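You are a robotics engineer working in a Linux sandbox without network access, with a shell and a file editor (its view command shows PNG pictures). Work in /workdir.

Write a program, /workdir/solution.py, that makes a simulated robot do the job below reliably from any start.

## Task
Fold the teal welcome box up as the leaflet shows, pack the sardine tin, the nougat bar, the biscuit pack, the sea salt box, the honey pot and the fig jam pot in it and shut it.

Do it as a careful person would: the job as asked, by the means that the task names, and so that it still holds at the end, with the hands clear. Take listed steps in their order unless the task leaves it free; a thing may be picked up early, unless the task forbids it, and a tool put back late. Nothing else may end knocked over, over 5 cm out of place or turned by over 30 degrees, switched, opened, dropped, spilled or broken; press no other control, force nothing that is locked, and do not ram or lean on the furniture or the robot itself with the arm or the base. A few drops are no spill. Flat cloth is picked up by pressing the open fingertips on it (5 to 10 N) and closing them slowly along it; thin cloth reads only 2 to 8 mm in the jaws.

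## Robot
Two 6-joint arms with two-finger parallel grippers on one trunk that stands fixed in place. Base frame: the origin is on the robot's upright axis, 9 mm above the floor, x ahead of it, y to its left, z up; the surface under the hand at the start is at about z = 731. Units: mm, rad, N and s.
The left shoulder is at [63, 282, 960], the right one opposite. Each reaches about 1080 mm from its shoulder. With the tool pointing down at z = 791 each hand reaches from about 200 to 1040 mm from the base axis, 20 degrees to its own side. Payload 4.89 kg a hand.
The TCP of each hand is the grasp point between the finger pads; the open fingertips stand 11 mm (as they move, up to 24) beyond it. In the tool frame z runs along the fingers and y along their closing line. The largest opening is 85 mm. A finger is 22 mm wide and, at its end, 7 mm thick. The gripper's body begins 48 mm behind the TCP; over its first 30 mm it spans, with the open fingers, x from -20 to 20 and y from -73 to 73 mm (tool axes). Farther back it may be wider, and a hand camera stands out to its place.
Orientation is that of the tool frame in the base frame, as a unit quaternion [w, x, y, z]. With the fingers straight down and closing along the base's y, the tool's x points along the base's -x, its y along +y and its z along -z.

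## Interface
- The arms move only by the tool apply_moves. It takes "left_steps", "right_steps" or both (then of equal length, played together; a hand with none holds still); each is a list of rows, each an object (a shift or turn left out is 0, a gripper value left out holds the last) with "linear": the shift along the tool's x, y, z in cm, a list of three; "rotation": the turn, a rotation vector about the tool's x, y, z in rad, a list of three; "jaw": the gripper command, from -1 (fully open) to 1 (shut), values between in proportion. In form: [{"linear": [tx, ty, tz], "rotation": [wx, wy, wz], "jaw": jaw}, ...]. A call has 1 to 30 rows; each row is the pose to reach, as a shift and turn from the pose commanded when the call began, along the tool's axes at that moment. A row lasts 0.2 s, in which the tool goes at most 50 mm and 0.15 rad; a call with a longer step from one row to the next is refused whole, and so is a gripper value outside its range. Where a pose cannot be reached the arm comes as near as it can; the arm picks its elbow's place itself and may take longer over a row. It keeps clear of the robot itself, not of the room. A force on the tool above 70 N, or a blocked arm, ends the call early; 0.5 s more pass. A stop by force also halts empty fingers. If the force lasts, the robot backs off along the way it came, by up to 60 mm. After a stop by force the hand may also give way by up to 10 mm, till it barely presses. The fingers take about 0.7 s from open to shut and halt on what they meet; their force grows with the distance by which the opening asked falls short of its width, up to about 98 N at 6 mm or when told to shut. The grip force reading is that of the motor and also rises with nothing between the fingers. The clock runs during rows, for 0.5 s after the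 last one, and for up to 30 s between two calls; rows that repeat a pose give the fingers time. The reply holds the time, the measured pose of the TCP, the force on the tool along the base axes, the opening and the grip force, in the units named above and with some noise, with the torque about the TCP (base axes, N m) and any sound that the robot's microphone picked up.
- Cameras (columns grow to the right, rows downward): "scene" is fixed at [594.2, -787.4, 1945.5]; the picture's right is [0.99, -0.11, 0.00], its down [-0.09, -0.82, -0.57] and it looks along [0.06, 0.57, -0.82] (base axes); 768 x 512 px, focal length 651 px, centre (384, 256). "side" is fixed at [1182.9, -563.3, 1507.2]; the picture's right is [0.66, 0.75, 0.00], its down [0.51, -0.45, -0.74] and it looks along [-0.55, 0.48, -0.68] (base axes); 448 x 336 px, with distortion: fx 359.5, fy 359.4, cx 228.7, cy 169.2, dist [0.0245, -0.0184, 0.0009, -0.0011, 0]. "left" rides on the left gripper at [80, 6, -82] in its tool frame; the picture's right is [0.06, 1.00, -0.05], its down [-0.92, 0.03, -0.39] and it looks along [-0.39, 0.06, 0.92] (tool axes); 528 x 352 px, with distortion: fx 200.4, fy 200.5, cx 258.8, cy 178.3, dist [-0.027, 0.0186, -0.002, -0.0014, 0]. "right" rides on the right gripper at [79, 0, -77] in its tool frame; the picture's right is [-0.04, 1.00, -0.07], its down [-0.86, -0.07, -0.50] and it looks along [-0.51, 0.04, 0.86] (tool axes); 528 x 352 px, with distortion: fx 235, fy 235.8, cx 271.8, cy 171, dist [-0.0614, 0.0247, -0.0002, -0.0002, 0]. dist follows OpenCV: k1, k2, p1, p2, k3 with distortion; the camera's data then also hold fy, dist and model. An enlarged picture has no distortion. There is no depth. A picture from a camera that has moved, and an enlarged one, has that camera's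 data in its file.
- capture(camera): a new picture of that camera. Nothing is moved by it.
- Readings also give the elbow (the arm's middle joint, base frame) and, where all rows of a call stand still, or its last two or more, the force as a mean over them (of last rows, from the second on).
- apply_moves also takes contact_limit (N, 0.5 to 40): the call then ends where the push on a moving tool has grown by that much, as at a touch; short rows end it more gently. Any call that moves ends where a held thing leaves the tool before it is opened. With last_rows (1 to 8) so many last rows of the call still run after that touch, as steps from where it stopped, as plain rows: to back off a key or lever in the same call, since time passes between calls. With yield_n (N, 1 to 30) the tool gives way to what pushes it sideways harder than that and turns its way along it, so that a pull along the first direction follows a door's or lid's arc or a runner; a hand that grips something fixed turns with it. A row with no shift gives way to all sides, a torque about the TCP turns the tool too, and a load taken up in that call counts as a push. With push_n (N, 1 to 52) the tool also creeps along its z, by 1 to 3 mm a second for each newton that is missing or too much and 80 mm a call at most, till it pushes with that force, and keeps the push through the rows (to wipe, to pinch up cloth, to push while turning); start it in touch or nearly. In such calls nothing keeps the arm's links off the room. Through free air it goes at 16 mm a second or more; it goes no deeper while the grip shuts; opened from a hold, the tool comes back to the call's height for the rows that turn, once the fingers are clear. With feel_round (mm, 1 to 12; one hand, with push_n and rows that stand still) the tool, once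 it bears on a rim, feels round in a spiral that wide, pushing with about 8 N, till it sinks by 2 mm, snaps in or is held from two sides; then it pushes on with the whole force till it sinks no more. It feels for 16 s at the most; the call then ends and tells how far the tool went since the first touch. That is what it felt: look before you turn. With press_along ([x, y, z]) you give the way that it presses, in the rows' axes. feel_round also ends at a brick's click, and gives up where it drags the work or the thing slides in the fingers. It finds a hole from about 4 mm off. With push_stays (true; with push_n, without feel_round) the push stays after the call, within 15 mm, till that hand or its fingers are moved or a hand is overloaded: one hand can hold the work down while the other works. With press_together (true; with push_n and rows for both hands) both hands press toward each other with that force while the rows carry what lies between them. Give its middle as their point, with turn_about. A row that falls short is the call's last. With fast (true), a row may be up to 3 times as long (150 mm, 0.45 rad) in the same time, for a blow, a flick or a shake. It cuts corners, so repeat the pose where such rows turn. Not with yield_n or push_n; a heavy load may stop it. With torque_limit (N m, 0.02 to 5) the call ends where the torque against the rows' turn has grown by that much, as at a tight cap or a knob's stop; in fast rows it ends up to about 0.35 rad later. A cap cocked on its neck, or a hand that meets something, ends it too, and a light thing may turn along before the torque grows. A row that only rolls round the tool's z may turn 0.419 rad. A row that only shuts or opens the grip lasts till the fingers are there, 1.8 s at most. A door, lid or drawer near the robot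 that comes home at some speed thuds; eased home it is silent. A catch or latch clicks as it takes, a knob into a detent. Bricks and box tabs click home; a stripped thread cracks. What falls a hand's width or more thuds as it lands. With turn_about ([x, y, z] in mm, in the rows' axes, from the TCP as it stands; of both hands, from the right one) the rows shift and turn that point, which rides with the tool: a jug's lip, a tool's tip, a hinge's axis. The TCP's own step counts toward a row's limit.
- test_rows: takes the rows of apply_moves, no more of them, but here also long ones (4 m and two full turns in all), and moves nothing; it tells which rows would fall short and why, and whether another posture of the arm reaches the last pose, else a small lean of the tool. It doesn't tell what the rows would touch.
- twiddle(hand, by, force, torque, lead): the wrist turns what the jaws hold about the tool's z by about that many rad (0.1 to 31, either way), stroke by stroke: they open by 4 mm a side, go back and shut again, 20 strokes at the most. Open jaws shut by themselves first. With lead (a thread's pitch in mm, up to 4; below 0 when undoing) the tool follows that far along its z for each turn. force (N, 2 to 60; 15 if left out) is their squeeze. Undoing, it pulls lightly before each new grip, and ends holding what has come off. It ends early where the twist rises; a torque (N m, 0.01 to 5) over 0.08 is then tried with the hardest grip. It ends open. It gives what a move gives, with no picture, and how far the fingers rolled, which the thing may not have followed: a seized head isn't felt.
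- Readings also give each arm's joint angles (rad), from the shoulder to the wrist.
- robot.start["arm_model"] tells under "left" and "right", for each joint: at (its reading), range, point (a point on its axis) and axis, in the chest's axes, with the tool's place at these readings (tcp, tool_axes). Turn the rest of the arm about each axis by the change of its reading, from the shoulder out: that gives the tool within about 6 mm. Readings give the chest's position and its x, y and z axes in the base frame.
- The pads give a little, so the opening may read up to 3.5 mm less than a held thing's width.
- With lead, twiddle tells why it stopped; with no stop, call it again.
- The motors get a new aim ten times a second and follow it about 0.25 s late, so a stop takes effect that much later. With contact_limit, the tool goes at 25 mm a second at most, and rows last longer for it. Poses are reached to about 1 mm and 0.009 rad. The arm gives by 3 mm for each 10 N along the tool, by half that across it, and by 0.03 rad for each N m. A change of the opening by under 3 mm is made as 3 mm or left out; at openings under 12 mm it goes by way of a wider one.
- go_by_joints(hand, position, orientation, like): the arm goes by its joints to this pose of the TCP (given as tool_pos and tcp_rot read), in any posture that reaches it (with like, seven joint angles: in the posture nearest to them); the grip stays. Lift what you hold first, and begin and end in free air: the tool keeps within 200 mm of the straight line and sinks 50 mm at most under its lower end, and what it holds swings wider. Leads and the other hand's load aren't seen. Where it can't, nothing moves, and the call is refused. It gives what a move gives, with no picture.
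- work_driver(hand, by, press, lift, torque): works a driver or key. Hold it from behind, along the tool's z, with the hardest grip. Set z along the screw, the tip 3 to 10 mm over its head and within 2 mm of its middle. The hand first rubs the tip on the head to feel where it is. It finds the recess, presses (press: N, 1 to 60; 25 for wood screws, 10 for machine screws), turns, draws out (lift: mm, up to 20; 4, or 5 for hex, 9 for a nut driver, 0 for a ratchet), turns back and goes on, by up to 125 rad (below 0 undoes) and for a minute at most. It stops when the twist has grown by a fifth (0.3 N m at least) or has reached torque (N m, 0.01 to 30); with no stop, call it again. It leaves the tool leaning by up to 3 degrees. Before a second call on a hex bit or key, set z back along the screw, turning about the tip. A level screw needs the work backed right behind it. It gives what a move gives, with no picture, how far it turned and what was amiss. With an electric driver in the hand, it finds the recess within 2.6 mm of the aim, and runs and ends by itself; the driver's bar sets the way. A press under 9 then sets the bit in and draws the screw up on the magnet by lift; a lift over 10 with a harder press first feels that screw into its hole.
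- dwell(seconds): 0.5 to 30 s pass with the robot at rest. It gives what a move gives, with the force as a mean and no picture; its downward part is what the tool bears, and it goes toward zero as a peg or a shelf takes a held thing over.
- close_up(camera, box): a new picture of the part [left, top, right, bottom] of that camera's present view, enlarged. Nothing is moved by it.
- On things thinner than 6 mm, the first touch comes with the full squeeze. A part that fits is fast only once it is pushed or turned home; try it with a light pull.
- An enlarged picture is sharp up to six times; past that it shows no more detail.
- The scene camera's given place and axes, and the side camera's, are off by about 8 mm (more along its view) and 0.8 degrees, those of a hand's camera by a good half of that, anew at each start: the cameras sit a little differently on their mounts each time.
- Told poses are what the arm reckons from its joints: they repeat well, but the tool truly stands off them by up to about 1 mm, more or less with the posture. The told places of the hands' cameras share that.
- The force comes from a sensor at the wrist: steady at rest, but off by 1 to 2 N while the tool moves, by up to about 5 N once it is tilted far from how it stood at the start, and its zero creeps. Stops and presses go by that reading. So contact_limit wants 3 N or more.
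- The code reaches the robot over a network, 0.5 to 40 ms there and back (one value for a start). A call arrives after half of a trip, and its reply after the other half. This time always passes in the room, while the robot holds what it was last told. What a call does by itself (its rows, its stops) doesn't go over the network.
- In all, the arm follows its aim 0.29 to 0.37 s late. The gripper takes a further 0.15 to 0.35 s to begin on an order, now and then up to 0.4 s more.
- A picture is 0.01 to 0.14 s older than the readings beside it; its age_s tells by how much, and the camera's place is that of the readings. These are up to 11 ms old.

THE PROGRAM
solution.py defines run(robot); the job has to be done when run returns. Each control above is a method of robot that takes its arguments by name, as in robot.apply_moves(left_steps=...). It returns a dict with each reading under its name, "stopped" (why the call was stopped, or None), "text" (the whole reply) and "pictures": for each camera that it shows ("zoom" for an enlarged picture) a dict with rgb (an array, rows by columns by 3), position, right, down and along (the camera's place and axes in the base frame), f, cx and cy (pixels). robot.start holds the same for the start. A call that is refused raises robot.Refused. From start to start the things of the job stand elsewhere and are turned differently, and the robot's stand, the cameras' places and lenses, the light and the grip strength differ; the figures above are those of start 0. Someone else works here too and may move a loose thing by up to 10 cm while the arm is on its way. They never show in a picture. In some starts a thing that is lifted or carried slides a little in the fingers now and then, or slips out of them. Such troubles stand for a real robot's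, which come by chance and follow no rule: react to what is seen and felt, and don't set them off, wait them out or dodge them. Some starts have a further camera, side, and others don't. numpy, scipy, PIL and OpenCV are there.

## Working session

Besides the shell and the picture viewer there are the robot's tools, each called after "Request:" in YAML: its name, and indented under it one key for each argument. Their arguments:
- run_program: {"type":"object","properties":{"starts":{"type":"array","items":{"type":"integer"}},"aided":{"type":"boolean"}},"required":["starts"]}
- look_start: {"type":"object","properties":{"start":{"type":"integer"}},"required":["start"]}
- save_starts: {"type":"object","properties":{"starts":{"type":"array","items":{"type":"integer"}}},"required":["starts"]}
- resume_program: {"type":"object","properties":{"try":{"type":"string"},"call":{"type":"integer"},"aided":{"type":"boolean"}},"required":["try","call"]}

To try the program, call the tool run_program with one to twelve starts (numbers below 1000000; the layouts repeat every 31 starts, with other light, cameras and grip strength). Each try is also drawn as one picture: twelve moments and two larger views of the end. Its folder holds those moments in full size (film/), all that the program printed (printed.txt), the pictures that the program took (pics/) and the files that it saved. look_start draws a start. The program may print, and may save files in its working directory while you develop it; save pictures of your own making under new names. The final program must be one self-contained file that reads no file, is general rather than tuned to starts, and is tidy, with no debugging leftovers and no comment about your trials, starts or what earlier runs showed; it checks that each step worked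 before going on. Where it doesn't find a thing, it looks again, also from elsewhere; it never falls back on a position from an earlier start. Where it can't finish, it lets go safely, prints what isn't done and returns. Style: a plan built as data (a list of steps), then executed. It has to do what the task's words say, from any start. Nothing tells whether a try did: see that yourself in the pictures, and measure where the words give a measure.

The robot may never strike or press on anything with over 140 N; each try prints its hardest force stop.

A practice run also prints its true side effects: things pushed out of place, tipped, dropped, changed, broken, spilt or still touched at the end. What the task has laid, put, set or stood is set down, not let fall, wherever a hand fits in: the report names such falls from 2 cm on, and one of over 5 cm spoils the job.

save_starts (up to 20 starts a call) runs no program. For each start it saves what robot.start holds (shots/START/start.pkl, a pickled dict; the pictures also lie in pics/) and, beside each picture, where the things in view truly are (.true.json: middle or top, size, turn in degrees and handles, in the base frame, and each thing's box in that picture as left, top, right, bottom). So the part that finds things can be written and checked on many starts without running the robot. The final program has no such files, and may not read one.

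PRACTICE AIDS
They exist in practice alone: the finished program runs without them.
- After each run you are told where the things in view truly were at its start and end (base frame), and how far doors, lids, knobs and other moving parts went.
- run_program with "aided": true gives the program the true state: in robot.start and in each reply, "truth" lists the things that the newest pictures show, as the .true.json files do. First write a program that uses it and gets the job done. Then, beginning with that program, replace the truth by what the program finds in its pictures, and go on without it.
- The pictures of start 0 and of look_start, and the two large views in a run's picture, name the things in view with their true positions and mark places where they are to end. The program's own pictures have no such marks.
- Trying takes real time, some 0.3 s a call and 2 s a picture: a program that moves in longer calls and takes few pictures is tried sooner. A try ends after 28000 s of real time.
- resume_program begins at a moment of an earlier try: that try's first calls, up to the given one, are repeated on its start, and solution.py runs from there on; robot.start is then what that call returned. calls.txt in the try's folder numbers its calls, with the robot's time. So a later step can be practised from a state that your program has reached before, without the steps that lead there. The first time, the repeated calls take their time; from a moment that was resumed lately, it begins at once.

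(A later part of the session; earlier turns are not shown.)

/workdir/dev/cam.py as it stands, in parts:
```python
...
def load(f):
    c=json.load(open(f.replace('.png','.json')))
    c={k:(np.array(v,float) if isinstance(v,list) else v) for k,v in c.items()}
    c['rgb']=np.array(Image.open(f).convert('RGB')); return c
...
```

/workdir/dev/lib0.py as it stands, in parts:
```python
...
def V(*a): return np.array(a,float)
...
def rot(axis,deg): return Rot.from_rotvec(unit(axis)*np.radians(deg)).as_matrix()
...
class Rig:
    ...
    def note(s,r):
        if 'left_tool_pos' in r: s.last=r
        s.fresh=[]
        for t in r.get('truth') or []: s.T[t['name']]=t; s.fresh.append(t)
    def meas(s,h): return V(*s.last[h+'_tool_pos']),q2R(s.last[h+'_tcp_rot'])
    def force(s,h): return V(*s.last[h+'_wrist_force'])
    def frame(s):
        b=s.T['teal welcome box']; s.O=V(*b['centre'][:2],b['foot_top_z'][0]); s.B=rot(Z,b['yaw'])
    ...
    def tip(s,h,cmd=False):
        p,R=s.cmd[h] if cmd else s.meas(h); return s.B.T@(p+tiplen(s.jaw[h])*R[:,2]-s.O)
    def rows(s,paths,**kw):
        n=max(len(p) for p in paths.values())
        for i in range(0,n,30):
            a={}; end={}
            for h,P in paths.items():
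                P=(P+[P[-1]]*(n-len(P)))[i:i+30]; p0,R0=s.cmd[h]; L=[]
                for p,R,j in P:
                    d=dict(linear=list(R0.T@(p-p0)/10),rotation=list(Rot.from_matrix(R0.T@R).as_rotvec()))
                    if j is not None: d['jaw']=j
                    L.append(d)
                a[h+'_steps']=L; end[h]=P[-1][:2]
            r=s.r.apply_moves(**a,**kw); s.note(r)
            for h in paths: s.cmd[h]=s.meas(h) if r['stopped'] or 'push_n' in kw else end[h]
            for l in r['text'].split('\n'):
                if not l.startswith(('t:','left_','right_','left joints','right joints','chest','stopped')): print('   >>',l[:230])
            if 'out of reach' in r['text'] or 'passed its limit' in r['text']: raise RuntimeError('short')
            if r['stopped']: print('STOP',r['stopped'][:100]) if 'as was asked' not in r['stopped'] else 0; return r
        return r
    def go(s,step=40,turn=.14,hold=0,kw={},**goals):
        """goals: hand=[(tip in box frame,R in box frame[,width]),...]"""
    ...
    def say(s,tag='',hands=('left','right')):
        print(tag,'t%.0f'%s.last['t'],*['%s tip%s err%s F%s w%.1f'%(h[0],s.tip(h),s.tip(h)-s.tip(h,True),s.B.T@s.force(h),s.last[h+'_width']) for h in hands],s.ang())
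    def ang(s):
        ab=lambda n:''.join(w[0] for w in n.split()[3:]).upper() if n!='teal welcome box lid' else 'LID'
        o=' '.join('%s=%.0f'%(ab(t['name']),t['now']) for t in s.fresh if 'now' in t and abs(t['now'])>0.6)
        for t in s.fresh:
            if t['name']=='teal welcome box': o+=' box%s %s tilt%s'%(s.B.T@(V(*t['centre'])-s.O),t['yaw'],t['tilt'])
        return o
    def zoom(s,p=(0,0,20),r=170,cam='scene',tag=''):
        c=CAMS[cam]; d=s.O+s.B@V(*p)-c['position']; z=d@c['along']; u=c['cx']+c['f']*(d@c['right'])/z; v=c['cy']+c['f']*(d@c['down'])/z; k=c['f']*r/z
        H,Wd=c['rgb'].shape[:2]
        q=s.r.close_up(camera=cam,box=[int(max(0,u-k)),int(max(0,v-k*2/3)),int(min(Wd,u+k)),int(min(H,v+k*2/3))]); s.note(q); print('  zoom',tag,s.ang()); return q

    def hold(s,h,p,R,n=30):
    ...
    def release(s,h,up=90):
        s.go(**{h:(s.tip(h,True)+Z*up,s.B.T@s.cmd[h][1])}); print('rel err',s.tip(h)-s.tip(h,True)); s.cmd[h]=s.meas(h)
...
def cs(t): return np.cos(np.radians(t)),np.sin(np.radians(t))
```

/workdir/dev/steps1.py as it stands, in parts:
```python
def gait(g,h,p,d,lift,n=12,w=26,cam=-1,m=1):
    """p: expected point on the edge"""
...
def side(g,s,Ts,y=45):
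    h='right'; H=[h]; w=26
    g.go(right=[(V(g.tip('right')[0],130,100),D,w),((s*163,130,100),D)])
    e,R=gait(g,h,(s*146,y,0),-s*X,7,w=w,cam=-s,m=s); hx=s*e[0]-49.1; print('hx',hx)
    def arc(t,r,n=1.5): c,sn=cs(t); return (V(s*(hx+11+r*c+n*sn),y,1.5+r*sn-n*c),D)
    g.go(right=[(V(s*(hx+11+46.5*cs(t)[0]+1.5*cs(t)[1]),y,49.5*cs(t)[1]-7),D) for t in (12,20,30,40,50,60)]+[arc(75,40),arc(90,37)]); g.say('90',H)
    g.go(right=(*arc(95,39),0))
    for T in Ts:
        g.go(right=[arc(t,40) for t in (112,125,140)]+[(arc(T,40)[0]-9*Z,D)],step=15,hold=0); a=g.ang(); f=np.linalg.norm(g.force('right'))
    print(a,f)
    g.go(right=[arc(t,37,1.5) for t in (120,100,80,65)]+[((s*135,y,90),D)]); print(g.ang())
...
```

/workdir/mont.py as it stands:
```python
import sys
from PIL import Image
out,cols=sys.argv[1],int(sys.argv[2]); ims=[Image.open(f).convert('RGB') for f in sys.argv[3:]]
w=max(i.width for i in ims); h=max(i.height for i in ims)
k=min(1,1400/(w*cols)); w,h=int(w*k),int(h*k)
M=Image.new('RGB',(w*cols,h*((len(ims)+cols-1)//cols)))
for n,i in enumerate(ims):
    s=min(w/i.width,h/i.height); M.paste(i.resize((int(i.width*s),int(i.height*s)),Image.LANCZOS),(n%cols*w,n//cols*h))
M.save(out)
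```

```bash
cd /workdir && head -28 runs/028*/printed.txt | sed 's/box.*//'; python3 mont.py pics/a.png 3 $(ls runs/028*/pics/*zoom.png | tail -3)
```

```text
hold [ 1.5  0.2 50.1] [ -0.4 -57.8   3.3]
edge t18 r tip[-158.3   44.8    0.4] err[-2.9  0.6  1.4] F[-8.  -0.3  1.2] w26.4  
swap t21 r tip[-156.6   46.6    5.5] err[-3.4  0.5  0.8] F[-12.5  -1.   -0.9] w26.0 LS=9 
hx 96.83408838953429
90 t23 r tip[-109.6   45.4   40.1] err[-0.2  0.4  1.6] F[-4.2  0.2  2.3] w26.4 LS=90 
STOP stopped in row 5 (right hand): the held thing left the tool; the commanded pose is now the measured 
LS=148 LBE=-31 LFE=-31 
STOP stopped in row 5 (right hand): the held thing left the tool; the commanded pose is now the measured 
LS=84 LBE=-13 LFE=-13 
edge t46 r tip[157.3  43.6  -1. ] err[ 2.  -0.6 -0. ] F[5.7 1.2 1.9] w26.0 LFE=-13 LS=84 
swap t48 r tip[156.1  44.4   1.8] err[ 3.8 -0.5 -1.6] F[ 9.8  0.5 -1.6] w26.0 RS=6 LFE=-13 LS=84 
hx 95.87267400919367
90 t51 r tip[109.4  44.6  39.3] err[ 1.1 -0.4  0.8] F[4.2 0.3 2.9] w26.0 RS=89 LFE=-13 LS=84 
STOP stopped in row 5 (right hand): the held thing left the tool; the commanded pose is now the measured 
RS=156 RBE=-58 RFE=-58 LFE=-13 
STOP stopped in row 5 (right hand): the held thing left the tool; the commanded pose is now the measured 
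RS=87 RBE=-30 LFE=-13 RFE=-30 LS=84 
  zoom  RS=87 RBE=-30 LFE=-13 RFE=-30 LS=84 
rel err [  2.2   1.3 -24.7]
hold [ 1.4 -0.6 48.5] [-0.6 54.8  2.9]
RFE=123 RS=90 LBE=-13 LS=84 
RFE=63 LBE=-13 LS=84 RS=83 
LFE=123 LS=88 LBE=-13 RS=83 
LFE=62 LBE=-13 LS=81 RS=83 
edge t100 l tip[  10.9 -201.7    0.5] err[-0.3 -2.8  1.5] F[ 1.2 -5.1  3.5] w26.0 LBE=-13 LS=81 RS=83 RBE=-30 
swap t102 l tip[  11.2 -200.6    6.5] err[-0.3 -4.  -0.8] F[-1.9 -9.7  0.3] w25.7 IW=2 WT=3 FW=4 LBE=-13 RFE=63 LS=81 RS=83 
hy -86.51043455359992
hook t105 l tip[  11.7 -154.7   51.1] err[-0.3 -2.   0.2] F[ 1.  -3.2  1.8] w26.0 IW=15 WT=61 FW=8 RFE=63 LFE=62 LBE=-13 LS=81 
```

View /workdir/pics/a.png

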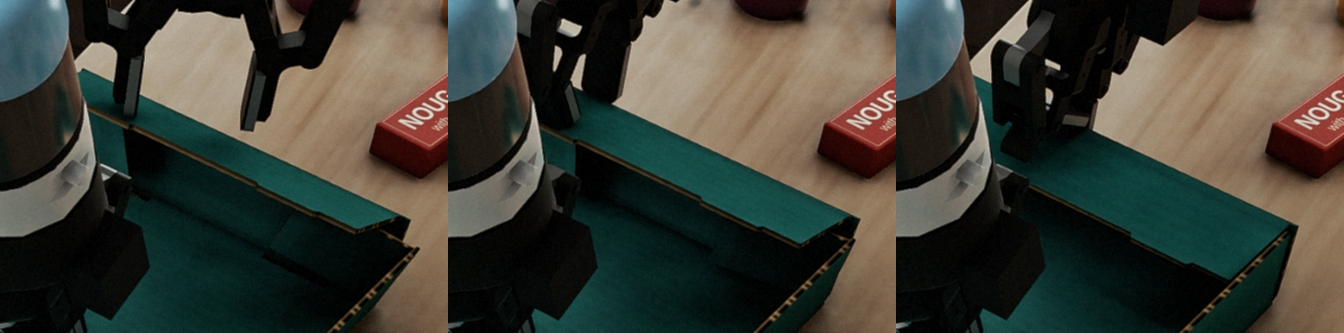

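```bash
cd /workdir
python3 - <<'EOF'
s=open('/workdir/dev/lib0.py').read()
s=s.replace("            if r['stopped']: print","            if r['stopped'] and 'held thing' in r['stopped']:\n                k=i+int(r['stopped'].split()[3])-1\n                return s.rows({h:(P[min(k,len(P)-1):]) for h,P in paths.items()},**kw)\n            if r['stopped']: print")
open('/workdir/dev/lib0.py','w').write(s)
s=open('/workdir/dev/steps1.py').read()
s=s.replace("    for T in Ts:\n","    dz=9\n    for T in Ts:\n").replace("-9*Z,D)],step=15,hold=0)","-dz*Z,D)],step=15,hold=0); dz=min(14,dz+.7*(g.tip(h)[2]-arc(T,40)[0][2]-2.7))")
open('/workdir/dev/steps1.py','w').write(s)
EOF
cat > dev/steps2.py <<'EOF'
def ear(g,h,sx,sy,Ts,R=D):
    def at(t,r=35,z=25):
        c,sn=cs(t); d=V(-sx*sn,sy*c,0); n=V(sx*c,sy*sn,0)
        return (V(sx*96.5,sy*83.3,z)+r*d+n*(1.5+11*abs(n[0])+12.5*abs(n[1])),R,0)
    g.go(**{h:[at(-55,z=90),at(-55)]}); t0=-35
    for T in Ts:
        g.go(**{h:[at(t) for t in np.linspace(t0,T,int((T-t0)/15))]},step=25); t0=110
    print(g.ang())
    g.go(**{h:[at(t,r) for t,r in zip(np.linspace(T,65,6),np.linspace(35,42,6))]+[at(65,42,z=90)]},step=25); print(g.ang())
def front(g,x=12):
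    h='left'; H=[h]
    g.go(left=((0,-203,90),D)); g.note(g.r.capture(camera='left'))
    e,R=gait(g,h,(x,-189.5,0),Y,12,w=26)
    at=lambda y,z,w=26:((x,y-11,z),R,w); hy=e[1]+102.8; print('hy',hy)
    g.go(left=[at(hy-100*cs(t)[0],103*cs(t)[1]-12) for t in (12,20,28)]+[at(hy-46-53*cs(t)[0],14+53*cs(t)[1]-12-(t-40)/12) for t in (50,65,76)]); g.say('hook',H)
    pol=lambda a,r=78:(hy-r*cs(a)[0],1.5+r*cs(a)[1])
    g.go(left=[at(*pol(a)) for a in (52,62,72,82,90,100)]); g.say(100,H)
    for p in (pol(110),pol(117),(hy+41,60),(hy+43,50)):
        g.go(left=at(*p)); g.say(p,H)
    g.go(left=[at(hy+41,60)]+[at(*pol(a)) for a in (117,100,85)]+[at(hy-30,78),at(hy-60,75),at(hy-70,110)]); g.say('rest',H)
    return hy
def roll(g,hy,x=0):
    H=['left']
    def at(y,z,lam,w):
        Q=rot(X,lam)@D; return (V(x,hy+y,z)-w/2*V(0,*cs(lam)),Q,w)
    g.go(left=[at(-70,110,30,47),at(-60,75,30,47)])
    for y,z in ((-30,77),(-10,78),(10,75),(26,66),(35,57),(39,49)):
        g.go(left=at(y,z,30,47),step=10); g.say((y,z),H)
    g.zoom((0,-100,30),120,'side')
    for b,lam in ((15,24),(30,18),(45,12),(60,6),(75,0),(88,0)):
        c,s=cs(b); y=6.8+33*c+1*s
        g.go(left=at(y,50.7-33*s-1.5*c,lam,(y+2.5)/cs(lam)[0]),step=3,hold=2); g.say(b,H)
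        if np.linalg.norm(g.force('left'))>35: break
    print(g.last['left_grasp_force']); g.zoom((0,-100,30),120,'side')
EOF
cat > dev/e7.py <<'EOF'
def run(robot):
    global CAMS
    CAMS=robot.start['pictures']
    g=Rig(robot); g.frame()
    g.hold('left',(0,-58),rot(X,25)@D,50)
    side(g,-1,[156]*7); side(g,1,[156]*7); g.zoom()
    g.release('left',110); g.go(left=((0,-130,100),D)); g.hold('right',(0,55),rot(X,-25)@D,50)
    ear(g,'left',1,-1,[150]*3); ear(g,'left',-1,-1,[150]*3)
    roll(g,front(g))
EOF
cat dev/lib0.py dev/steps0.py dev/steps1.py dev/steps2.py dev/e7.py > solution.py
```

```text
(no output)
```

Request:
run_program:
  starts: [13]
  aided: true

```text
start 13: the program ran to its end; ended at 146 s after 83 calls; force stops 0; side effects: welcome box is still touched; welcome box front is still touched; welcome box inner is still touched; picture: runs/029_start13/film.png
truly, at the start (base frame, mm): teal welcome box middle [711.0, 33.0, 740.0], turned -177.0 degrees; sardine tin middle [1054.0, -274.0, 750.0], turned 179.0 degrees; teal welcome box inside top [712.0, 31.0, 741.0], turned -177.0 degrees; nougat bar middle [750.0, 278.0, 749.0], turned 88.0 degrees; biscuit pack middle [780.0, -466.0, 753.0], turned 120.0 degrees; sea salt box middle [948.0, -241.0, 756.0], turned -77.0 degrees; honey pot middle [706.0, 401.0, 758.0], turned 107.0 degrees; fig jam pot middle [630.0, 349.0, 758.0], turned -138.0 degrees; teal welcome box inner wall middle [702.0, 199.0, 740.0], turned to -0.0 degrees (shut 90.0, open 0.0); teal welcome box wall top middle [704.0, 172.0, 740.0], turned to -0.0 degrees (shut 90.0, open 0.0); teal welcome box front wall middle [705.0, 144.0, 740.0], turned to -0.0 degrees (shut 90.0, open 0.0);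 teal welcome box right front ear middle [584.0, 139.0, 740.0], turned to -0.0 degrees (shut 90.0, open 0.0); teal welcome box left front ear middle [826.0, 152.0, 740.0], turned to -0.0 degrees (shut 90.0, open 0.0); teal welcome box right side middle [590.0, 26.0, 740.0], turned to -0.0 degrees (shut 90.0, open 0.0); tennis ball middle [895.0, 422.0, 775.0], turned -29.0 degrees; teal welcome box left side middle [832.0, 40.0, 740.0], turned to 0.0 degrees (shut 90.0, open 0.0)
truly, at the end (base frame, mm): teal welcome box middle [711.0, 33.0, 740.0], turned -177.0 degrees; sardine tin middle [1054.0, -274.0, 750.0], turned 179.0 degrees; teal welcome box inside top [711.0, 32.0, 741.0], turned -177.0 degrees; nougat bar middle [750.0, 278.0, 749.0], turned 88.0 degrees; biscuit pack middle [780.0, -466.0, 753.0], turned 120.0 degrees; sea salt box middle [948.0, -241.0, 756.0], turned -77.0 degrees; honey pot middle [706.0, 401.0, 758.0], turned 107.0 degrees; fig jam pot middle [630.0, 349.0, 758.0], turned -138.0 degrees; teal welcome box wall top middle [706.0, 117.0, 789.0], turned to 93.9 degrees (shut 90.0, open 0.0); teal welcome box inner wall middle [707.0, 105.0, 766.0], turned to 66.5 degrees (shut 90.0, open 0.0); teal welcome box front wall middle [706.0, 120.0, 764.0], turned to 88.8 degrees (shut 90.0, open 0.0); teal welcome box back wall middle [717.0, -78.0, 740.0], turned to 0.0 degrees (shut 90.0, open 0.0); teal welcome box left front ear middle [773.0, 120.0, 764.0], turned to 89.5 degrees (shut 90.0, open 0.0); teal welcome box right front ear middle [639.0, 113.0, 764.0], turned to 89.5 degrees (shut 90.0, open 0.0); teal welcome box left side middle [807.0, 39.0, 764.0], turned to 90.3 degrees (shut 90.0, open 0.0); teal welcome box right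 side middle [615.0, 28.0, 764.0], turned to 90.0 degrees (shut 90.0, open 0.0)
truly, parts that move: teal welcome box inner wall turns from 90 (shut) to 0 (open) degrees: -0 at the start, -0 to 66.5 on the way, 66.5 at the end; teal welcome box wall top turns from 90 (shut) to 0 (open) degrees: -0 at the start, -0 to 98.5 on the way, 93.9 at the end; teal welcome box front wall turns from 90 (shut) to 0 (open) degrees: -0 at the start, -0 to 90.7 on the way, 88.8 at the end; teal welcome box right front ear turns from 90 (shut) to 0 (open) degrees: -0 at the start, -68.7 to 141.8 on the way, 89.5 at the end; teal welcome box left front ear turns from 90 (shut) to 0 (open) degrees: -0 at the start, -54.3 to 143.2 on the way, 89.5 at the end; teal welcome box right side turns from 90 (shut) to 0 (open) degrees: -0 at the start, -0 to 158.6 on the way, 90 at the end; teal welcome box left side turns from 90 (shut) to 0 (open) degrees: 0 at the start, 0 to 154.5 on the way, 90.3 at the end; teal welcome box back wall turns from 90 (shut) to 0 (open) degrees: -0 at the start, -0 to -0 on the way, 0 at the end
lt0
(np.float64(-45.71171170913142), 60) t122 l tip[ 11.8 -56.2  62.6] err[-0.2  0.5  2.6] F[-0.5  0.4  4.7] w26.0 IW=14 WT=65 FW=89 RFE=102 LFE=98 LS=84 RS=83 box[0. 0. 2.] -177.0 tilt0
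(np.float64(-43.71171170913142), 50) t123 l tip[ 11.8 -54.1  53.7] err[-0.2  0.7  3.7] F[-0.7 -0.2  7.9] w26.0 IW=14 WT=77 FW=90 RFE=100 LFE=97 RS=87 LS=87 box[0. 0. 2.] -177.0 tilt0
rest t125 l tip[  11.6 -167.9  109.9] err[-0.4 -0.2 -0.1] F[-0.2  0.   0.1] w26.0 IW=4 WT=37 LS=87 RS=87 LBE=-31 RBE=-33 FW=45 box[0. 0. 2.] -177.0 tilt0
(-30, 77) t130 l tip[  -0.3 -137.4   65.6] err[-0.3 -0.4  0.3] F[ 0.1 -0.   0.3] w46.8 IW=4 WT=41 FW=55 LFE=85 RFE=84 LS=86 RS=86 box[0. 0. 2.] -177.0 tilt0
(-10, 78) t131 l tip[  -0.2 -117.2   66.7] err[-0.2 -0.1  0.4] F[ 0.9 -0.3  0.7] w46.8 IW=4 WT=45 FW=66 LFE=86 RFE=86 LS=86 RS=85 box[0. 0. 2.] -177.0 tilt0
(10, 75) t133 l tip[  0.3 -97.2  63.4] err[ 0.3 -0.1  0.1] F[-0.5 -0.7  0.4] w46.8 WT=51 IW=5 FW=78 LFE=88 RFE=88 LS=85 RS=85 box[0. 0. 2.] -177.0 tilt0
(26, 66) t134 l tip[ -0.2 -82.   55. ] err[-0.2 -1.   0.7] F[ 1.7 -1.   1.5] w46.8 WT=59 IW=7 FW=88 LFE=90 RFE=91 LS=86 RS=85 box[0. 0. 2.] -177.0 tilt0
(35, 57) t135 l tip[ -0.4 -73.2  47.5] err[-0.4 -1.2  2.3] F[ 0.9 -1.7  3.7] w47.3 WT=68 IW=11 FW=91 LFE=95 RFE=96 LS=86 RS=86 box[0. 0. 2.] -177.0 tilt0
(39, 49) t136 l tip[ -0.1 -68.6  40.2] err[-0.1 -0.6  3. ] F[ 2.1 -1.2  5.7] w47.6 WT=79 IW=14 FW=91 LFE=96 RFE=97 LS=88 RS=88 box[0. 0. 2.] -177.0 tilt0
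  zoom  WT=79 IW=14 FW=91 LFE=96 RFE=97 LS=88 RS=88 box[0. 0. 2.] -177.0 tilt0
15 t137 l tip[ -0.4 -69.1  34. ] err[-0.4 -0.6  2.5] F[ 1.3 -1.   4. ] w44.9 WT=95 IW=13 FW=91 LFE=92 RFE=90 LS=90 RS=90 box[0. 0. 2.] -177.0 tilt0
30 t139 l tip[ -0.7 -70.6  31.1] err[-0.7 -0.6  4.4] F[0.3 0.1 8.1] w41.7 WT=98 IW=19 FW=91 LFE=91 RFE=90 LS=90 RS=90 box[0. 0. 2.] -177.0 tilt0
45 t141 l tip[ -0.8 -71.8  26.4] err[-0.8  0.8  3.7] F[-0.1  0.2  7.1] w34.9 WT=98 IW=30 FW=90 LFE=90 RFE=90 LS=90 RS=90 box[0. 0. 2.] -177.0 tilt0
60 t142 l tip[ -0.8 -74.2  23.1] err[-0.8  1.7  3.1] F[-0.4  2.   6.4] w27.2 WT=98 IW=46 FW=90 LFE=90 RFE=90 LS=90 RS=90 box[0. 0. 2.] -177.0 tilt0
75 t144 l tip[ -0.9 -77.7  22.2] err[-0.9  2.1  3.8] F[-0.7  1.7  6.9] w20.7 WT=98 IW=59 FW=90 LFE=90 RFE=90 LS=90 RS=90 box[0. 0. 2.] -177.0 tilt0
88 t146 l tip[ -1.  -79.3  22.5] err[-1.   4.2  4.8] F[-1.5  9.6  6.9] w19.2 WT=94 IW=66 FW=89 LFE=90 RFE=90 LS=90 RS=90 box[0. 0. 2.] -177.0 tilt0
51.0
  zoom  WT=94 IW=66 FW=89 LFE=90 RFE=90 LS=90 RS=90 box[0. 0. 2.] -177.0 tilt0
```

```bash
cd /workdir && head -28 runs/029*/printed.txt | sed 's/box.*//' | grep -v "^edge\|^swap\|^hx"; tail -12 runs/029*/calls.txt | tr '\n' ';'; cat > dev/e8.py <<'EOF'
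def run(robot):
    global CAMS
    CAMS=pickle.load(open('/workdir/shots/13/start.pkl','rb'))['pictures']
    g=Rig(robot); g.note(robot.capture(camera='left')); g.frame(); g.jaw=dict(left=26.7,right=0); H=['left']; hy=-86.7
    g.note(robot.capture(camera='right')); g.say('start',H)
    at=lambda y,z,w:(V(0,hy+y-w/2,z),D,w)
    for y,z in ((22,17),(19,17),(16,18),(13,19),(10,20),(7,21)):
        r=g.go(left=at(y,z,y+1.5),step=3,hold=3); g.say((y,z,g.last['left_grasp_force']),H)
    g.note(robot.capture(camera='right')); g.note(robot.capture(camera='left'));  g.zoom((0,-80,30),90,'side')
EOF
cat dev/lib0.py dev/steps0.py dev/steps1.py dev/steps2.py dev/e8.py > solution.py
```

```text
hold [ 1.5  0.2 50.1] [ -0.4 -57.8   3.3]
90 t23 r tip[-109.6   45.4   40.1] err[-0.2  0.4  1.6] F[-4.2  0.2  2.3] w26.4 LS=90 
LS=153 LBE=-50 LFE=-50 
LS=88 LBE=-31 LFE=-31 
90 t54 r tip[109.6  45.   39.1] err[1.3 0.  0.6] F[ 3.8 -0.4  3. ] w26.0 RS=89 LS=88 LFE=-31 
RS=151 RBE=-46 RFE=-47 LS=88 
RS=87 RBE=-33 LS=88 LFE=-31 RFE=-33 
  zoom  RS=87 RBE=-33 LS=88 LFE=-31 RFE=-33 
rel err [  2.1   1.4 -24.4]
hold [ 2.5 -1.1 49.4] [-0.6 54.9  3.1]
RFE=140 RS=80 LS=88 LBE=-31 RBE=-33 
RFE=76 LS=88 LBE=-31 RS=80 RBE=-33 
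LFE=141 LS=80 RS=80 LBE=-31 RBE=-33 
LFE=77 LS=80 RS=80 LBE=-31 RBE=-33 
hy -86.71171170913142
hook t118 l tip[  11.9 -157.9   51.4] err[-0.1 -1.4  1. ] F[ 1.9 -3.6  1.8] w26.0 IW=16 WT=57 FW=8 RFE=76 LFE=77 LS=80 RS=80 
100 t120 l tip[ 11.6 -84.4  78.9] err[-0.4 -0.3  0.6] F[-0.6 -2.1  1.9] w26.0 IW=12 WT=57 FW=69 RFE=84 LFE=85 LS=80 RS=78 
(np.float64(-60.03414052972926), np.float64(74.79602442130086)) t121 l tip[ 11.8 -72.   76. ] err[-0.2 -1.   1.2] F[-1.6 -1.5  2.5] w26.0 IW=12 WT=57 FW=78 RFE=87 LFE=87 LS=80 RS=78 
(np.float64(-51.30045272944678), np.float64(70.99850888669269)) t122 l tip[ 11.8 -62.7  72.3] err[-0.2 -0.4  1.3] F[-1.8 -1.4  2.6] w26.0 IW=12 WT=57 FW=86 RFE=97 LFE=94 LS=81 RS=79 
(np.float64(-45.71171170913142), 60) t122 l tip[ 11.8 -56.2  62.6] err[-0.2  0.5  2.6] F[-0.5  0.4  4.7] w26.0 IW=14 WT=65 FW=89 RFE=102 LFE=98 LS=84 RS=83 
72 132.7 s apply_moves;73 133.8 s apply_moves;74 134.8 s apply_moves;75 135.7 s apply_moves;76 135.8 s close_up;77 137.4 s apply_moves;78 139.1 s apply_moves;79 140.8 s apply_moves;80 142.5 s apply_moves;81 144.2 s apply_moves;82 145.7 s apply_moves;83 145.7 s close_up;
```

Request:
resume_program:
  try: "029_start13"
  call: 80
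  aided: true

```text
start 13: the program ran to its end; ended at 154 s after 12 calls; force stops 0; side effects: welcome box is still touched; welcome box front is still touched; welcome box inner is still touched; picture: runs/030_start13/film.png
truly, at the start (base frame, mm): teal welcome box middle [711.0, 33.0, 740.0], turned -177.0 degrees; sardine tin middle [1054.0, -274.0, 750.0], turned 179.0 degrees; teal welcome box inside top [712.0, 31.0, 741.0], turned -177.0 degrees; nougat bar middle [750.0, 278.0, 749.0], turned 88.0 degrees; biscuit pack middle [780.0, -466.0, 753.0], turned 120.0 degrees; sea salt box middle [948.0, -241.0, 756.0], turned -77.0 degrees; honey pot middle [706.0, 401.0, 758.0], turned 107.0 degrees; fig jam pot middle [630.0, 349.0, 758.0], turned -138.0 degrees; teal welcome box inner wall middle [702.0, 199.0, 740.0], turned to -0.0 degrees (shut 90.0, open 0.0); teal welcome box wall top middle [704.0, 172.0, 740.0], turned to -0.0 degrees (shut 90.0, open 0.0); teal welcome box front wall middle [705.0, 144.0, 740.0], turned to -0.0 degrees (shut 90.0, open 0.0); teal welcome box right front ear middle [584.0, 139.0, 740.0], turned to -0.0 degrees (shut 90.0, open 0.0); teal welcome box left front ear middle [826.0, 152.0, 740.0], turned to -0.0 degrees (shut 90.0, open 0.0); teal welcome box right side middle [590.0, 26.0, 740.0], turned to -0.0 degrees (shut 90.0, open 0.0); tennis ball middle [895.0, 422.0, 775.0], turned -29.0 degrees; teal welcome box left side middle [832.0, 40.0, 740.0], turned to 0.0 degrees (shut 90.0, open 0.0)
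truly, at the end (base frame, mm): teal welcome box middle [711.0, 34.0, 740.0], turned -177.0 degrees; sardine tin middle [1054.0, -274.0, 750.0], turned 179.0 degrees; teal welcome box inside top [711.0, 32.0, 741.0], turned -177.0 degrees; nougat bar middle [750.0, 278.0, 749.0], turned 88.0 degrees; biscuit pack middle [780.0, -466.0, 753.0], turned 120.0 degrees; sea salt box middle [948.0, -241.0, 756.0], turned -77.0 degrees; honey pot middle [706.0, 401.0, 758.0], turned 107.0 degrees; fig jam pot middle [630.0, 349.0, 758.0], turned -138.0 degrees; teal welcome box wall top middle [706.0, 117.0, 790.0], turned to 69.7 degrees (shut 90.0, open 0.0); teal welcome box inner wall middle [706.0, 113.0, 767.0], turned to 108.3 degrees (shut 90.0, open 0.0); teal welcome box front wall middle [706.0, 120.0, 764.0], turned to 89.8 degrees (shut 90.0, open 0.0); teal welcome box back wall middle [717.0, -77.0, 740.0], turned to 0.0 degrees (shut 90.0, open 0.0); teal welcome box left front ear middle [773.0, 121.0, 764.0], turned to 89.6 degrees (shut 90.0, open 0.0); teal welcome box right front ear middle [639.0, 113.0, 764.0], turned to 89.6 degrees (shut 90.0, open 0.0); teal welcome box left side middle [807.0, 39.0, 764.0], turned to 90.2 degrees (shut 90.0, open 0.0); teal welcome box right side middle [615.0, 28.0, 764.0], turned to 90.0 degrees (shut 90.0, open 0.0)
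truly, parts that move: teal welcome box inner wall turns from 90 (shut) to 0 (open) degrees: -0 at the start, -0 to 108.3 on the way, 108.3 at the end; teal welcome box wall top turns from 90 (shut) to 0 (open) degrees: -0 at the start, -0 to 98.5 on the way, 69.7 at the end; teal welcome box front wall turns from 90 (shut) to 0 (open) degrees: -0 at the start, -0 to 90.7 on the way, 89.8 at the end; teal welcome box right front ear turns from 90 (shut) to 0 (open) degrees: -0 at the start, -68.7 to 141.8 on the way, 89.6 at the end; teal welcome box left front ear turns from 90 (shut) to 0 (open) degrees: -0 at the start, -54.3 to 143.2 on the way, 89.6 at the end; teal welcome box right side turns from 90 (shut) to 0 (open) degrees: -0 at the start, -0 to 158.6 on the way, 90 at the end; teal welcome box left side turns from 90 (shut) to 0 (open) degrees: 0 at the start, 0 to 154.5 on the way, 90.2 at the end; teal welcome box back wall turns from 90 (shut) to 0 (open) degrees: -0 at the start, -0 to -0 on the way, 0 at the end
start t142 l tip[ -0.8 -74.2  23.1] err[0. 0. 0.] F[-0.4  2.   6.4] w27.2 WT=98 IW=46 FW=90 LFE=90 RFE=90 LS=90 RS=90 box[0. 0. 2.] -177.0 tilt0
(22, 17, 2.9) t146 l tip[  0.3 -76.2  17.1] err[0.3 0.3 0.1] F[1.9 2.  0.8] w23.6 WT=98 IW=58 FW=90 LFE=90 RFE=90 LS=90 RS=90 box[0. 0. 2.] -177.0 tilt0
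(19, 17, 7.9) t147 l tip[ -0.  -77.4  17.3] err[-0.   0.6  0.3] F[1.9 1.8 0.8] w22.4 WT=97 IW=61 FW=89 LFE=90 RFE=90 LS=90 RS=90 box[0. 0. 2.] -177.0 tilt0
(16, 18, 22.1) t149 l tip[  0.2 -78.3  17.2] err[ 0.2  1.2 -0.8] F[ 0.4  4.6 -2.1] w20.7 WT=93 IW=68 FW=89 LFE=90 RFE=90 LS=90 RS=90 box[0. 0. 2.] -177.0 tilt0
(13, 19, 28.3) t150 l tip[  0.2 -79.1  17.5] err[ 0.2  1.8 -1.5] F[-0.3  6.7 -3.5] w19.2 WT=87 IW=77 FW=89 LFE=90 RFE=90 LS=90 RS=90 box[0. 0. 2.] -177.0 tilt0
(10, 20, 17.3) t152 l tip[  0.3 -82.1  18. ] err[ 0.3  0.4 -2. ] F[ 0.9  3.6 -4. ] w13.9 WT=73 IW=100 FW=89 LFE=90 RFE=90 LS=90 RS=90 box[-0.1 -1.   2. ] -177.0 tilt0
(7, 21, 12.4) t154 l tip[  0.2 -83.7  18.3] err[ 0.2  0.2 -2.7] F[-0.1  3.9 -6.2] w10.4 WT=70 IW=108 FW=90 LFE=90 RFE=90 LS=90 RS=90 box[-0.1 -1.   2. ] -177.0 tilt0
  zoom  WT=70 IW=108 FW=90 LFE=90 RFE=90 LS=90 RS=90 box[-0.1 -1.   2. ] -177.0 tilt0
```

```bash
cd /workdir && python3 mont.py pics/a.png 3 $(ls runs/030*/pics/*.png | tail -3); tail -5 runs/030*/calls.txt | tr '\n' ';'; cat > dev/e8.py <<'EOF'
def run(robot):
    global CAMS
    CAMS=pickle.load(open('/workdir/shots/13/start.pkl','rb'))['pictures']
    g=Rig(robot); g.note(robot.capture(camera='left')); g.frame(); g.jaw=dict(left=8.5,right=0); H=['left']; hy=-85.7
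    g.note(robot.capture(camera='right')); g.say('start',H)
    p=g.tip('left')
    for z,w in ((17,5),(14,5),(11,5),(8,5),(5,5)):
        r=g.go(left=((0,p[1],z),D,w),step=3,hold=3); g.say((z,w,g.last['left_grasp_force']),H)
    g.go(left=((0,p[1]+2,g.tip('left')[2]),D,20),step=3,hold=5); g.say('open',H)
    g.go(left=((0,p[1]+2,80),D,20)); g.say('up',H)
    g.note(robot.capture(camera='right')); g.note(robot.capture(camera='left'));  g.zoom((0,-80,30),90,'side')
EOF
cat dev/lib0.py dev/steps0.py dev/steps1.py dev/steps2.py dev/e8.py > solution.py
```

```text
88 152.2 s apply_moves;89 154.4 s apply_moves;90 154.4 s capture;91 154.4 s capture;92 154.5 s close_up;
```

View /workdir/pics/a.png

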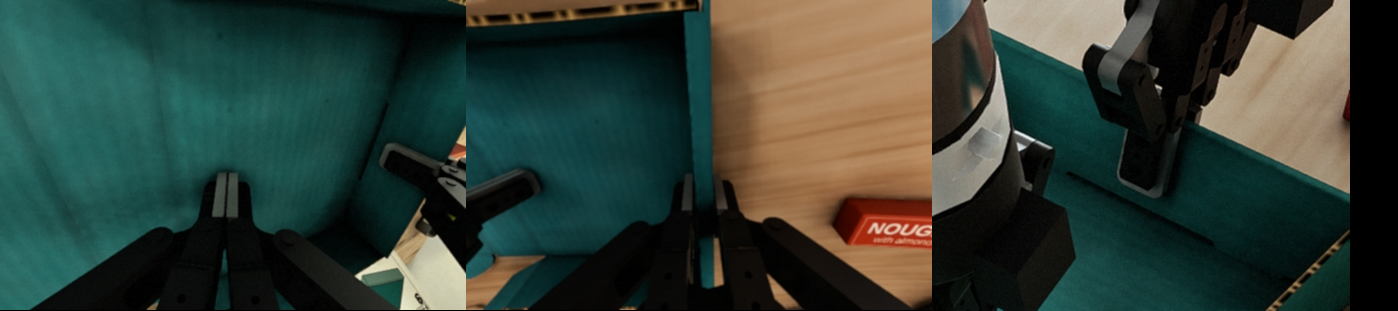

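Request:
resume_program:
  try: "030_start13"
  call: 89
  aided: true

```text
start 13: the program ran to its end; ended at 166 s after 12 calls; force stops 0; side effects: welcome box is still touched; picture: runs/031_start13/film.png
truly, at the start (base frame, mm): teal welcome box middle [711.0, 33.0, 740.0], turned -177.0 degrees; sardine tin middle [1054.0, -274.0, 750.0], turned 179.0 degrees; teal welcome box inside top [712.0, 31.0, 741.0], turned -177.0 degrees; nougat bar middle [750.0, 278.0, 749.0], turned 88.0 degrees; biscuit pack middle [780.0, -466.0, 753.0], turned 120.0 degrees; sea salt box middle [948.0, -241.0, 756.0], turned -77.0 degrees; honey pot middle [706.0, 401.0, 758.0], turned 107.0 degrees; fig jam pot middle [630.0, 349.0, 758.0], turned -138.0 degrees; teal welcome box inner wall middle [702.0, 199.0, 740.0], turned to -0.0 degrees (shut 90.0, open 0.0); teal welcome box wall top middle [704.0, 172.0, 740.0], turned to -0.0 degrees (shut 90.0, open 0.0); teal welcome box front wall middle [705.0, 144.0, 740.0], turned to -0.0 degrees (shut 90.0, open 0.0); teal welcome box right front ear middle [584.0, 139.0, 740.0], turned to -0.0 degrees (shut 90.0, open 0.0); teal welcome box left front ear middle [826.0, 152.0, 740.0], turned to -0.0 degrees (shut 90.0, open 0.0); teal welcome box right side middle [590.0, 26.0, 740.0], turned to -0.0 degrees (shut 90.0, open 0.0); tennis ball middle [895.0, 422.0, 775.0], turned -29.0 degrees; teal welcome box left side middle [832.0, 40.0, 740.0], turned to 0.0 degrees (shut 90.0, open 0.0)
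truly, at the end (base frame, mm): teal welcome box middle [711.0, 34.0, 740.0], turned -177.0 degrees; sardine tin middle [1054.0, -274.0, 750.0], turned 179.0 degrees; teal welcome box inside top [711.0, 32.0, 741.0], turned -177.0 degrees; nougat bar middle [750.0, 278.0, 749.0], turned 88.0 degrees; biscuit pack middle [780.0, -466.0, 753.0], turned 120.0 degrees; sea salt box middle [948.0, -241.0, 756.0], turned -77.0 degrees; honey pot middle [706.0, 401.0, 758.0], turned 107.0 degrees; fig jam pot middle [630.0, 349.0, 758.0], turned -138.0 degrees; teal welcome box back wall middle [717.0, -77.0, 740.0], turned to 0.0 degrees (shut 90.0, open 0.0); teal welcome box wall top middle [706.0, 117.0, 790.0], turned to 77.5 degrees (shut 90.0, open 0.0); teal welcome box inner wall middle [707.0, 113.0, 766.0], turned to 101.5 degrees (shut 90.0, open 0.0); teal welcome box front wall middle [706.0, 120.0, 764.0], turned to 89.6 degrees (shut 90.0, open 0.0); teal welcome box right front ear middle [639.0, 113.0, 764.0], turned to 89.6 degrees (shut 90.0, open 0.0); teal welcome box left side middle [807.0, 39.0, 764.0], turned to 90.2 degrees (shut 90.0, open 0.0); teal welcome box right side middle [615.0, 28.0, 764.0], turned to 89.9 degrees (shut 90.0, open 0.0); teal welcome box left back ear middle [827.0, -67.0, 764.0], turned to -30.9 degrees (shut 90.0, open 0.0)
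truly, parts that move: teal welcome box inner wall turns from 90 (shut) to 0 (open) degrees: -0 at the start, -0 to 109 on the way, 101.5 at the end; teal welcome box wall top turns from 90 (shut) to 0 (open) degrees: -0 at the start, -0 to 98.4 on the way, 77.5 at the end; teal welcome box front wall turns from 90 (shut) to 0 (open) degrees: -0 at the start, -0 to 90.5 on the way, 89.6 at the end; teal welcome box right front ear turns from 90 (shut) to 0 (open) degrees: -0 at the start, -0 to 90 on the way, 89.6 at the end; teal welcome box left front ear turns from 90 (shut) to 0 (open) degrees: -0 at the start, -0 to -0 on the way, -0 at the end; teal welcome box right side turns from 90 (shut) to 0 (open) degrees: -0 at the start, -0 to 90.1 on the way, 89.9 at the end; teal welcome box left side turns from 90 (shut) to 0 (open) degrees: 0 at the start, 0 to 90.3 on the way, 90.2 at the end; teal welcome box back wall turns from 90 (shut) to 0 (open) degrees: 0 at the start, 0 to 0 on the way, 0 at the end
start t154 l tip[  0.3 -82.4  18.1] err[0. 0. 0.] F[-0.1  3.9 -6.2] w10.4 WT=70 IW=108 FW=90 RFE=90 LS=90 RS=90 LBE=-31 box[0. 0. 2.] -177.0 tilt0
(17, 5, 30.8) t156 l tip[  0.3 -83.   18. ] err[ 0.3 -0.5  1. ] F[ 1.   2.2 -4.6] w9.2 WT=71 IW=109 FW=90 RFE=90 LS=90 RS=90 LBE=-31 box[0. 0. 2.] -177.0 tilt0
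(14, 5, 31.1) t157 l tip[  0.2 -83.   18. ] err[ 0.2 -0.6  4. ] F[3.2 0.1 1.8] w9.2 WT=72 IW=108 FW=90 RFE=90 LS=90 RS=90 LBE=-31 box[0. 0. 2.] -177.0 tilt0
(11, 5, 31.2) t159 l tip[  0.2 -82.9  17.8] err[ 0.2 -0.5  6.8] F[ 4.9 -1.6 10.3] w9.5 WT=73 IW=108 FW=90 RFE=90 LS=90 RS=90 LBE=-31 box[0. 0. 2.] -177.0 tilt0
(8, 5, 31.1) t160 l tip[  0.2 -83.   17.6] err[ 0.2 -0.5  9.6] F[ 5.8 -2.3 14.2] w9.5 WT=74 IW=107 FW=90 RFE=90 LS=90 RS=90 LBE=-31 box[0. 0. 2.] -177.0 tilt0
(5, 5, 30.9) t162 l tip[ -0.2 -83.2  17.4] err[-0.2 -0.7 12.4] F[ 7.  -2.5 20.9] w9.5 WT=75 IW=106 FW=90 RFE=90 LS=90 RS=90 LBE=-31 box[0. 0. 2.] -177.0 tilt0
open t165 l tip[ -0.7 -81.4  20.5] err[-0.7 -1.   3. ] F[ 0.2 -0.1 -0.2] w20.4 WT=77 IW=102 FW=90 RFE=90 LS=90 RS=90 LBE=-31 box[0. 0. 2.] -177.0 tilt0
up t166 l tip[ -0.3 -81.1  83.2] err[-0.3 -0.7  3.2] F[ 0.1 -0.  -0.3] w20.4 WT=77 IW=102 FW=90 RFE=90 LS=90 RS=90 LBE=-31 box[0. 0. 2.] -177.0 tilt0
  zoom  WT=78 IW=102 FW=90 RFE=90 LS=90 RS=90 LBE=-31 box[0. 0. 2.] -177.0 tilt0
```

```bash
cd /workdir
cat > dev/steps3.py <<'EOF'
def panel(g,h,p,d,L,Ts,cam,m=1,dz=2,r=None,lift=7):
    """fold a flat panel of length L whose edge is at p, pushing along d"""
    H=[h]; r=r or L-9
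    e,R=gait(g,h,p,d,lift,cam=cam,m=m); hp=e+d*L; hp[2]=0
    def arc(t,r,n=1.5): c,sn=cs(t); return (hp-d*(11+r*c+n*sn)+Z*(1.5+r*sn-n*c),R)
    g.go(**{h:[(hp-d*(11+(L-2.8)*cs(t)[0]+1.5*cs(t)[1])+Z*(L*cs(t)[1]-7),R) for t in (15,22,30,40,50,60)]+[arc(75,r),arc(90,r)]}); g.say('90',H)
    g.go(**{h:(*arc(92,r),0)})
    for T in Ts:
        g.go(**{h:[arc(t,r) for t in np.linspace(min(T,120),T,4)[:-1]]+[(arc(T,r)[0]-dz*Z,R)]},step=15)
    g.say('crease',H)
    g.go(**{h:[arc(t,r) for t in np.linspace(T,45,7)]+[(arc(45,r)[0]+70*Z,R)]}); print(g.ang())
def back(g):
    h='right'; H=[h]
    g.go(right=[((0,200,120),D),((0,356,100),D)])
    e,R=gait(g,h,(0,338.8,0),-Y,14,n=8,cam=1); L=e[1]-86.5; print('L',L)
    o=R.T@V(0,-11,14)
    def at(t,lam,dr=0): Q=rot(X,-lam)@R; c,s=cs(t); return (V(0,86.5+(L+dr)*c,(L+dr)*s)-Q@o,Q)
    for P in ([(8,0,-2.5)],[(9,35,-2.5)],[(20,35,-3)],[(30,30,-3)],[(45,20,-3),(60,10,-3)],[(75,5,-3),(90,0,-3)],[(92,0,-3)]):
        g.go(right=[at(*p) for p in P],step=25); g.say(P[-1],H)
    g.zoom((0,100,80),200)
    g.go(right=[at(*p) for p in ((75,5,-3),(60,10,-3),(45,20,-3),(30,30,-3),(22,35,-3),(22,35,40))],step=25); g.say('rest',H)
    g.go(right=((0,380,230),D))
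EOF
cat > dev/e8.py <<'EOF'
def run(robot):
    global CAMS
    CAMS=pickle.load(open('/workdir/shots/13/start.pkl','rb'))['pictures']
    g=Rig(robot); g.note(robot.capture(camera='left')); g.frame(); g.jaw=dict(left=20,right=0); H=['left']; hy=-86
    g.go(left=((0,-75,70),D,0),hold=3)
    for z in (48,44,40):
        r=g.go(left=((0,-75,z),D),step=5); g.say(z,H)
    print(list(r.keys()))
    g.go(left=((0,-75,90),D)); print(g.ang())
    g.go(right=(g.tip('right')+Z*130,g.B.T@g.cmd['right'][1])); g.cmd['right']=g.meas('right')
    g.go(right=((0,150,110),D))
    g.hold('left',(0,-25),rot(X,25)@D,50)
    ear(g,'right',1,1,[162]*4); g.note(robot.capture(camera='right')); ear(g,'right',-1,1,[162]*4)
    g.zoom((0,200,0),200)
    back(g)
EOF
cat dev/lib0.py dev/steps[0-3].py dev/e8.py > solution.py; tail -5 runs/031*/calls.txt
```

```text
97 164.6 s apply_moves
98 165.6 s apply_moves
99 165.7 s capture
100 165.7 s capture
101 165.7 s close_up
```

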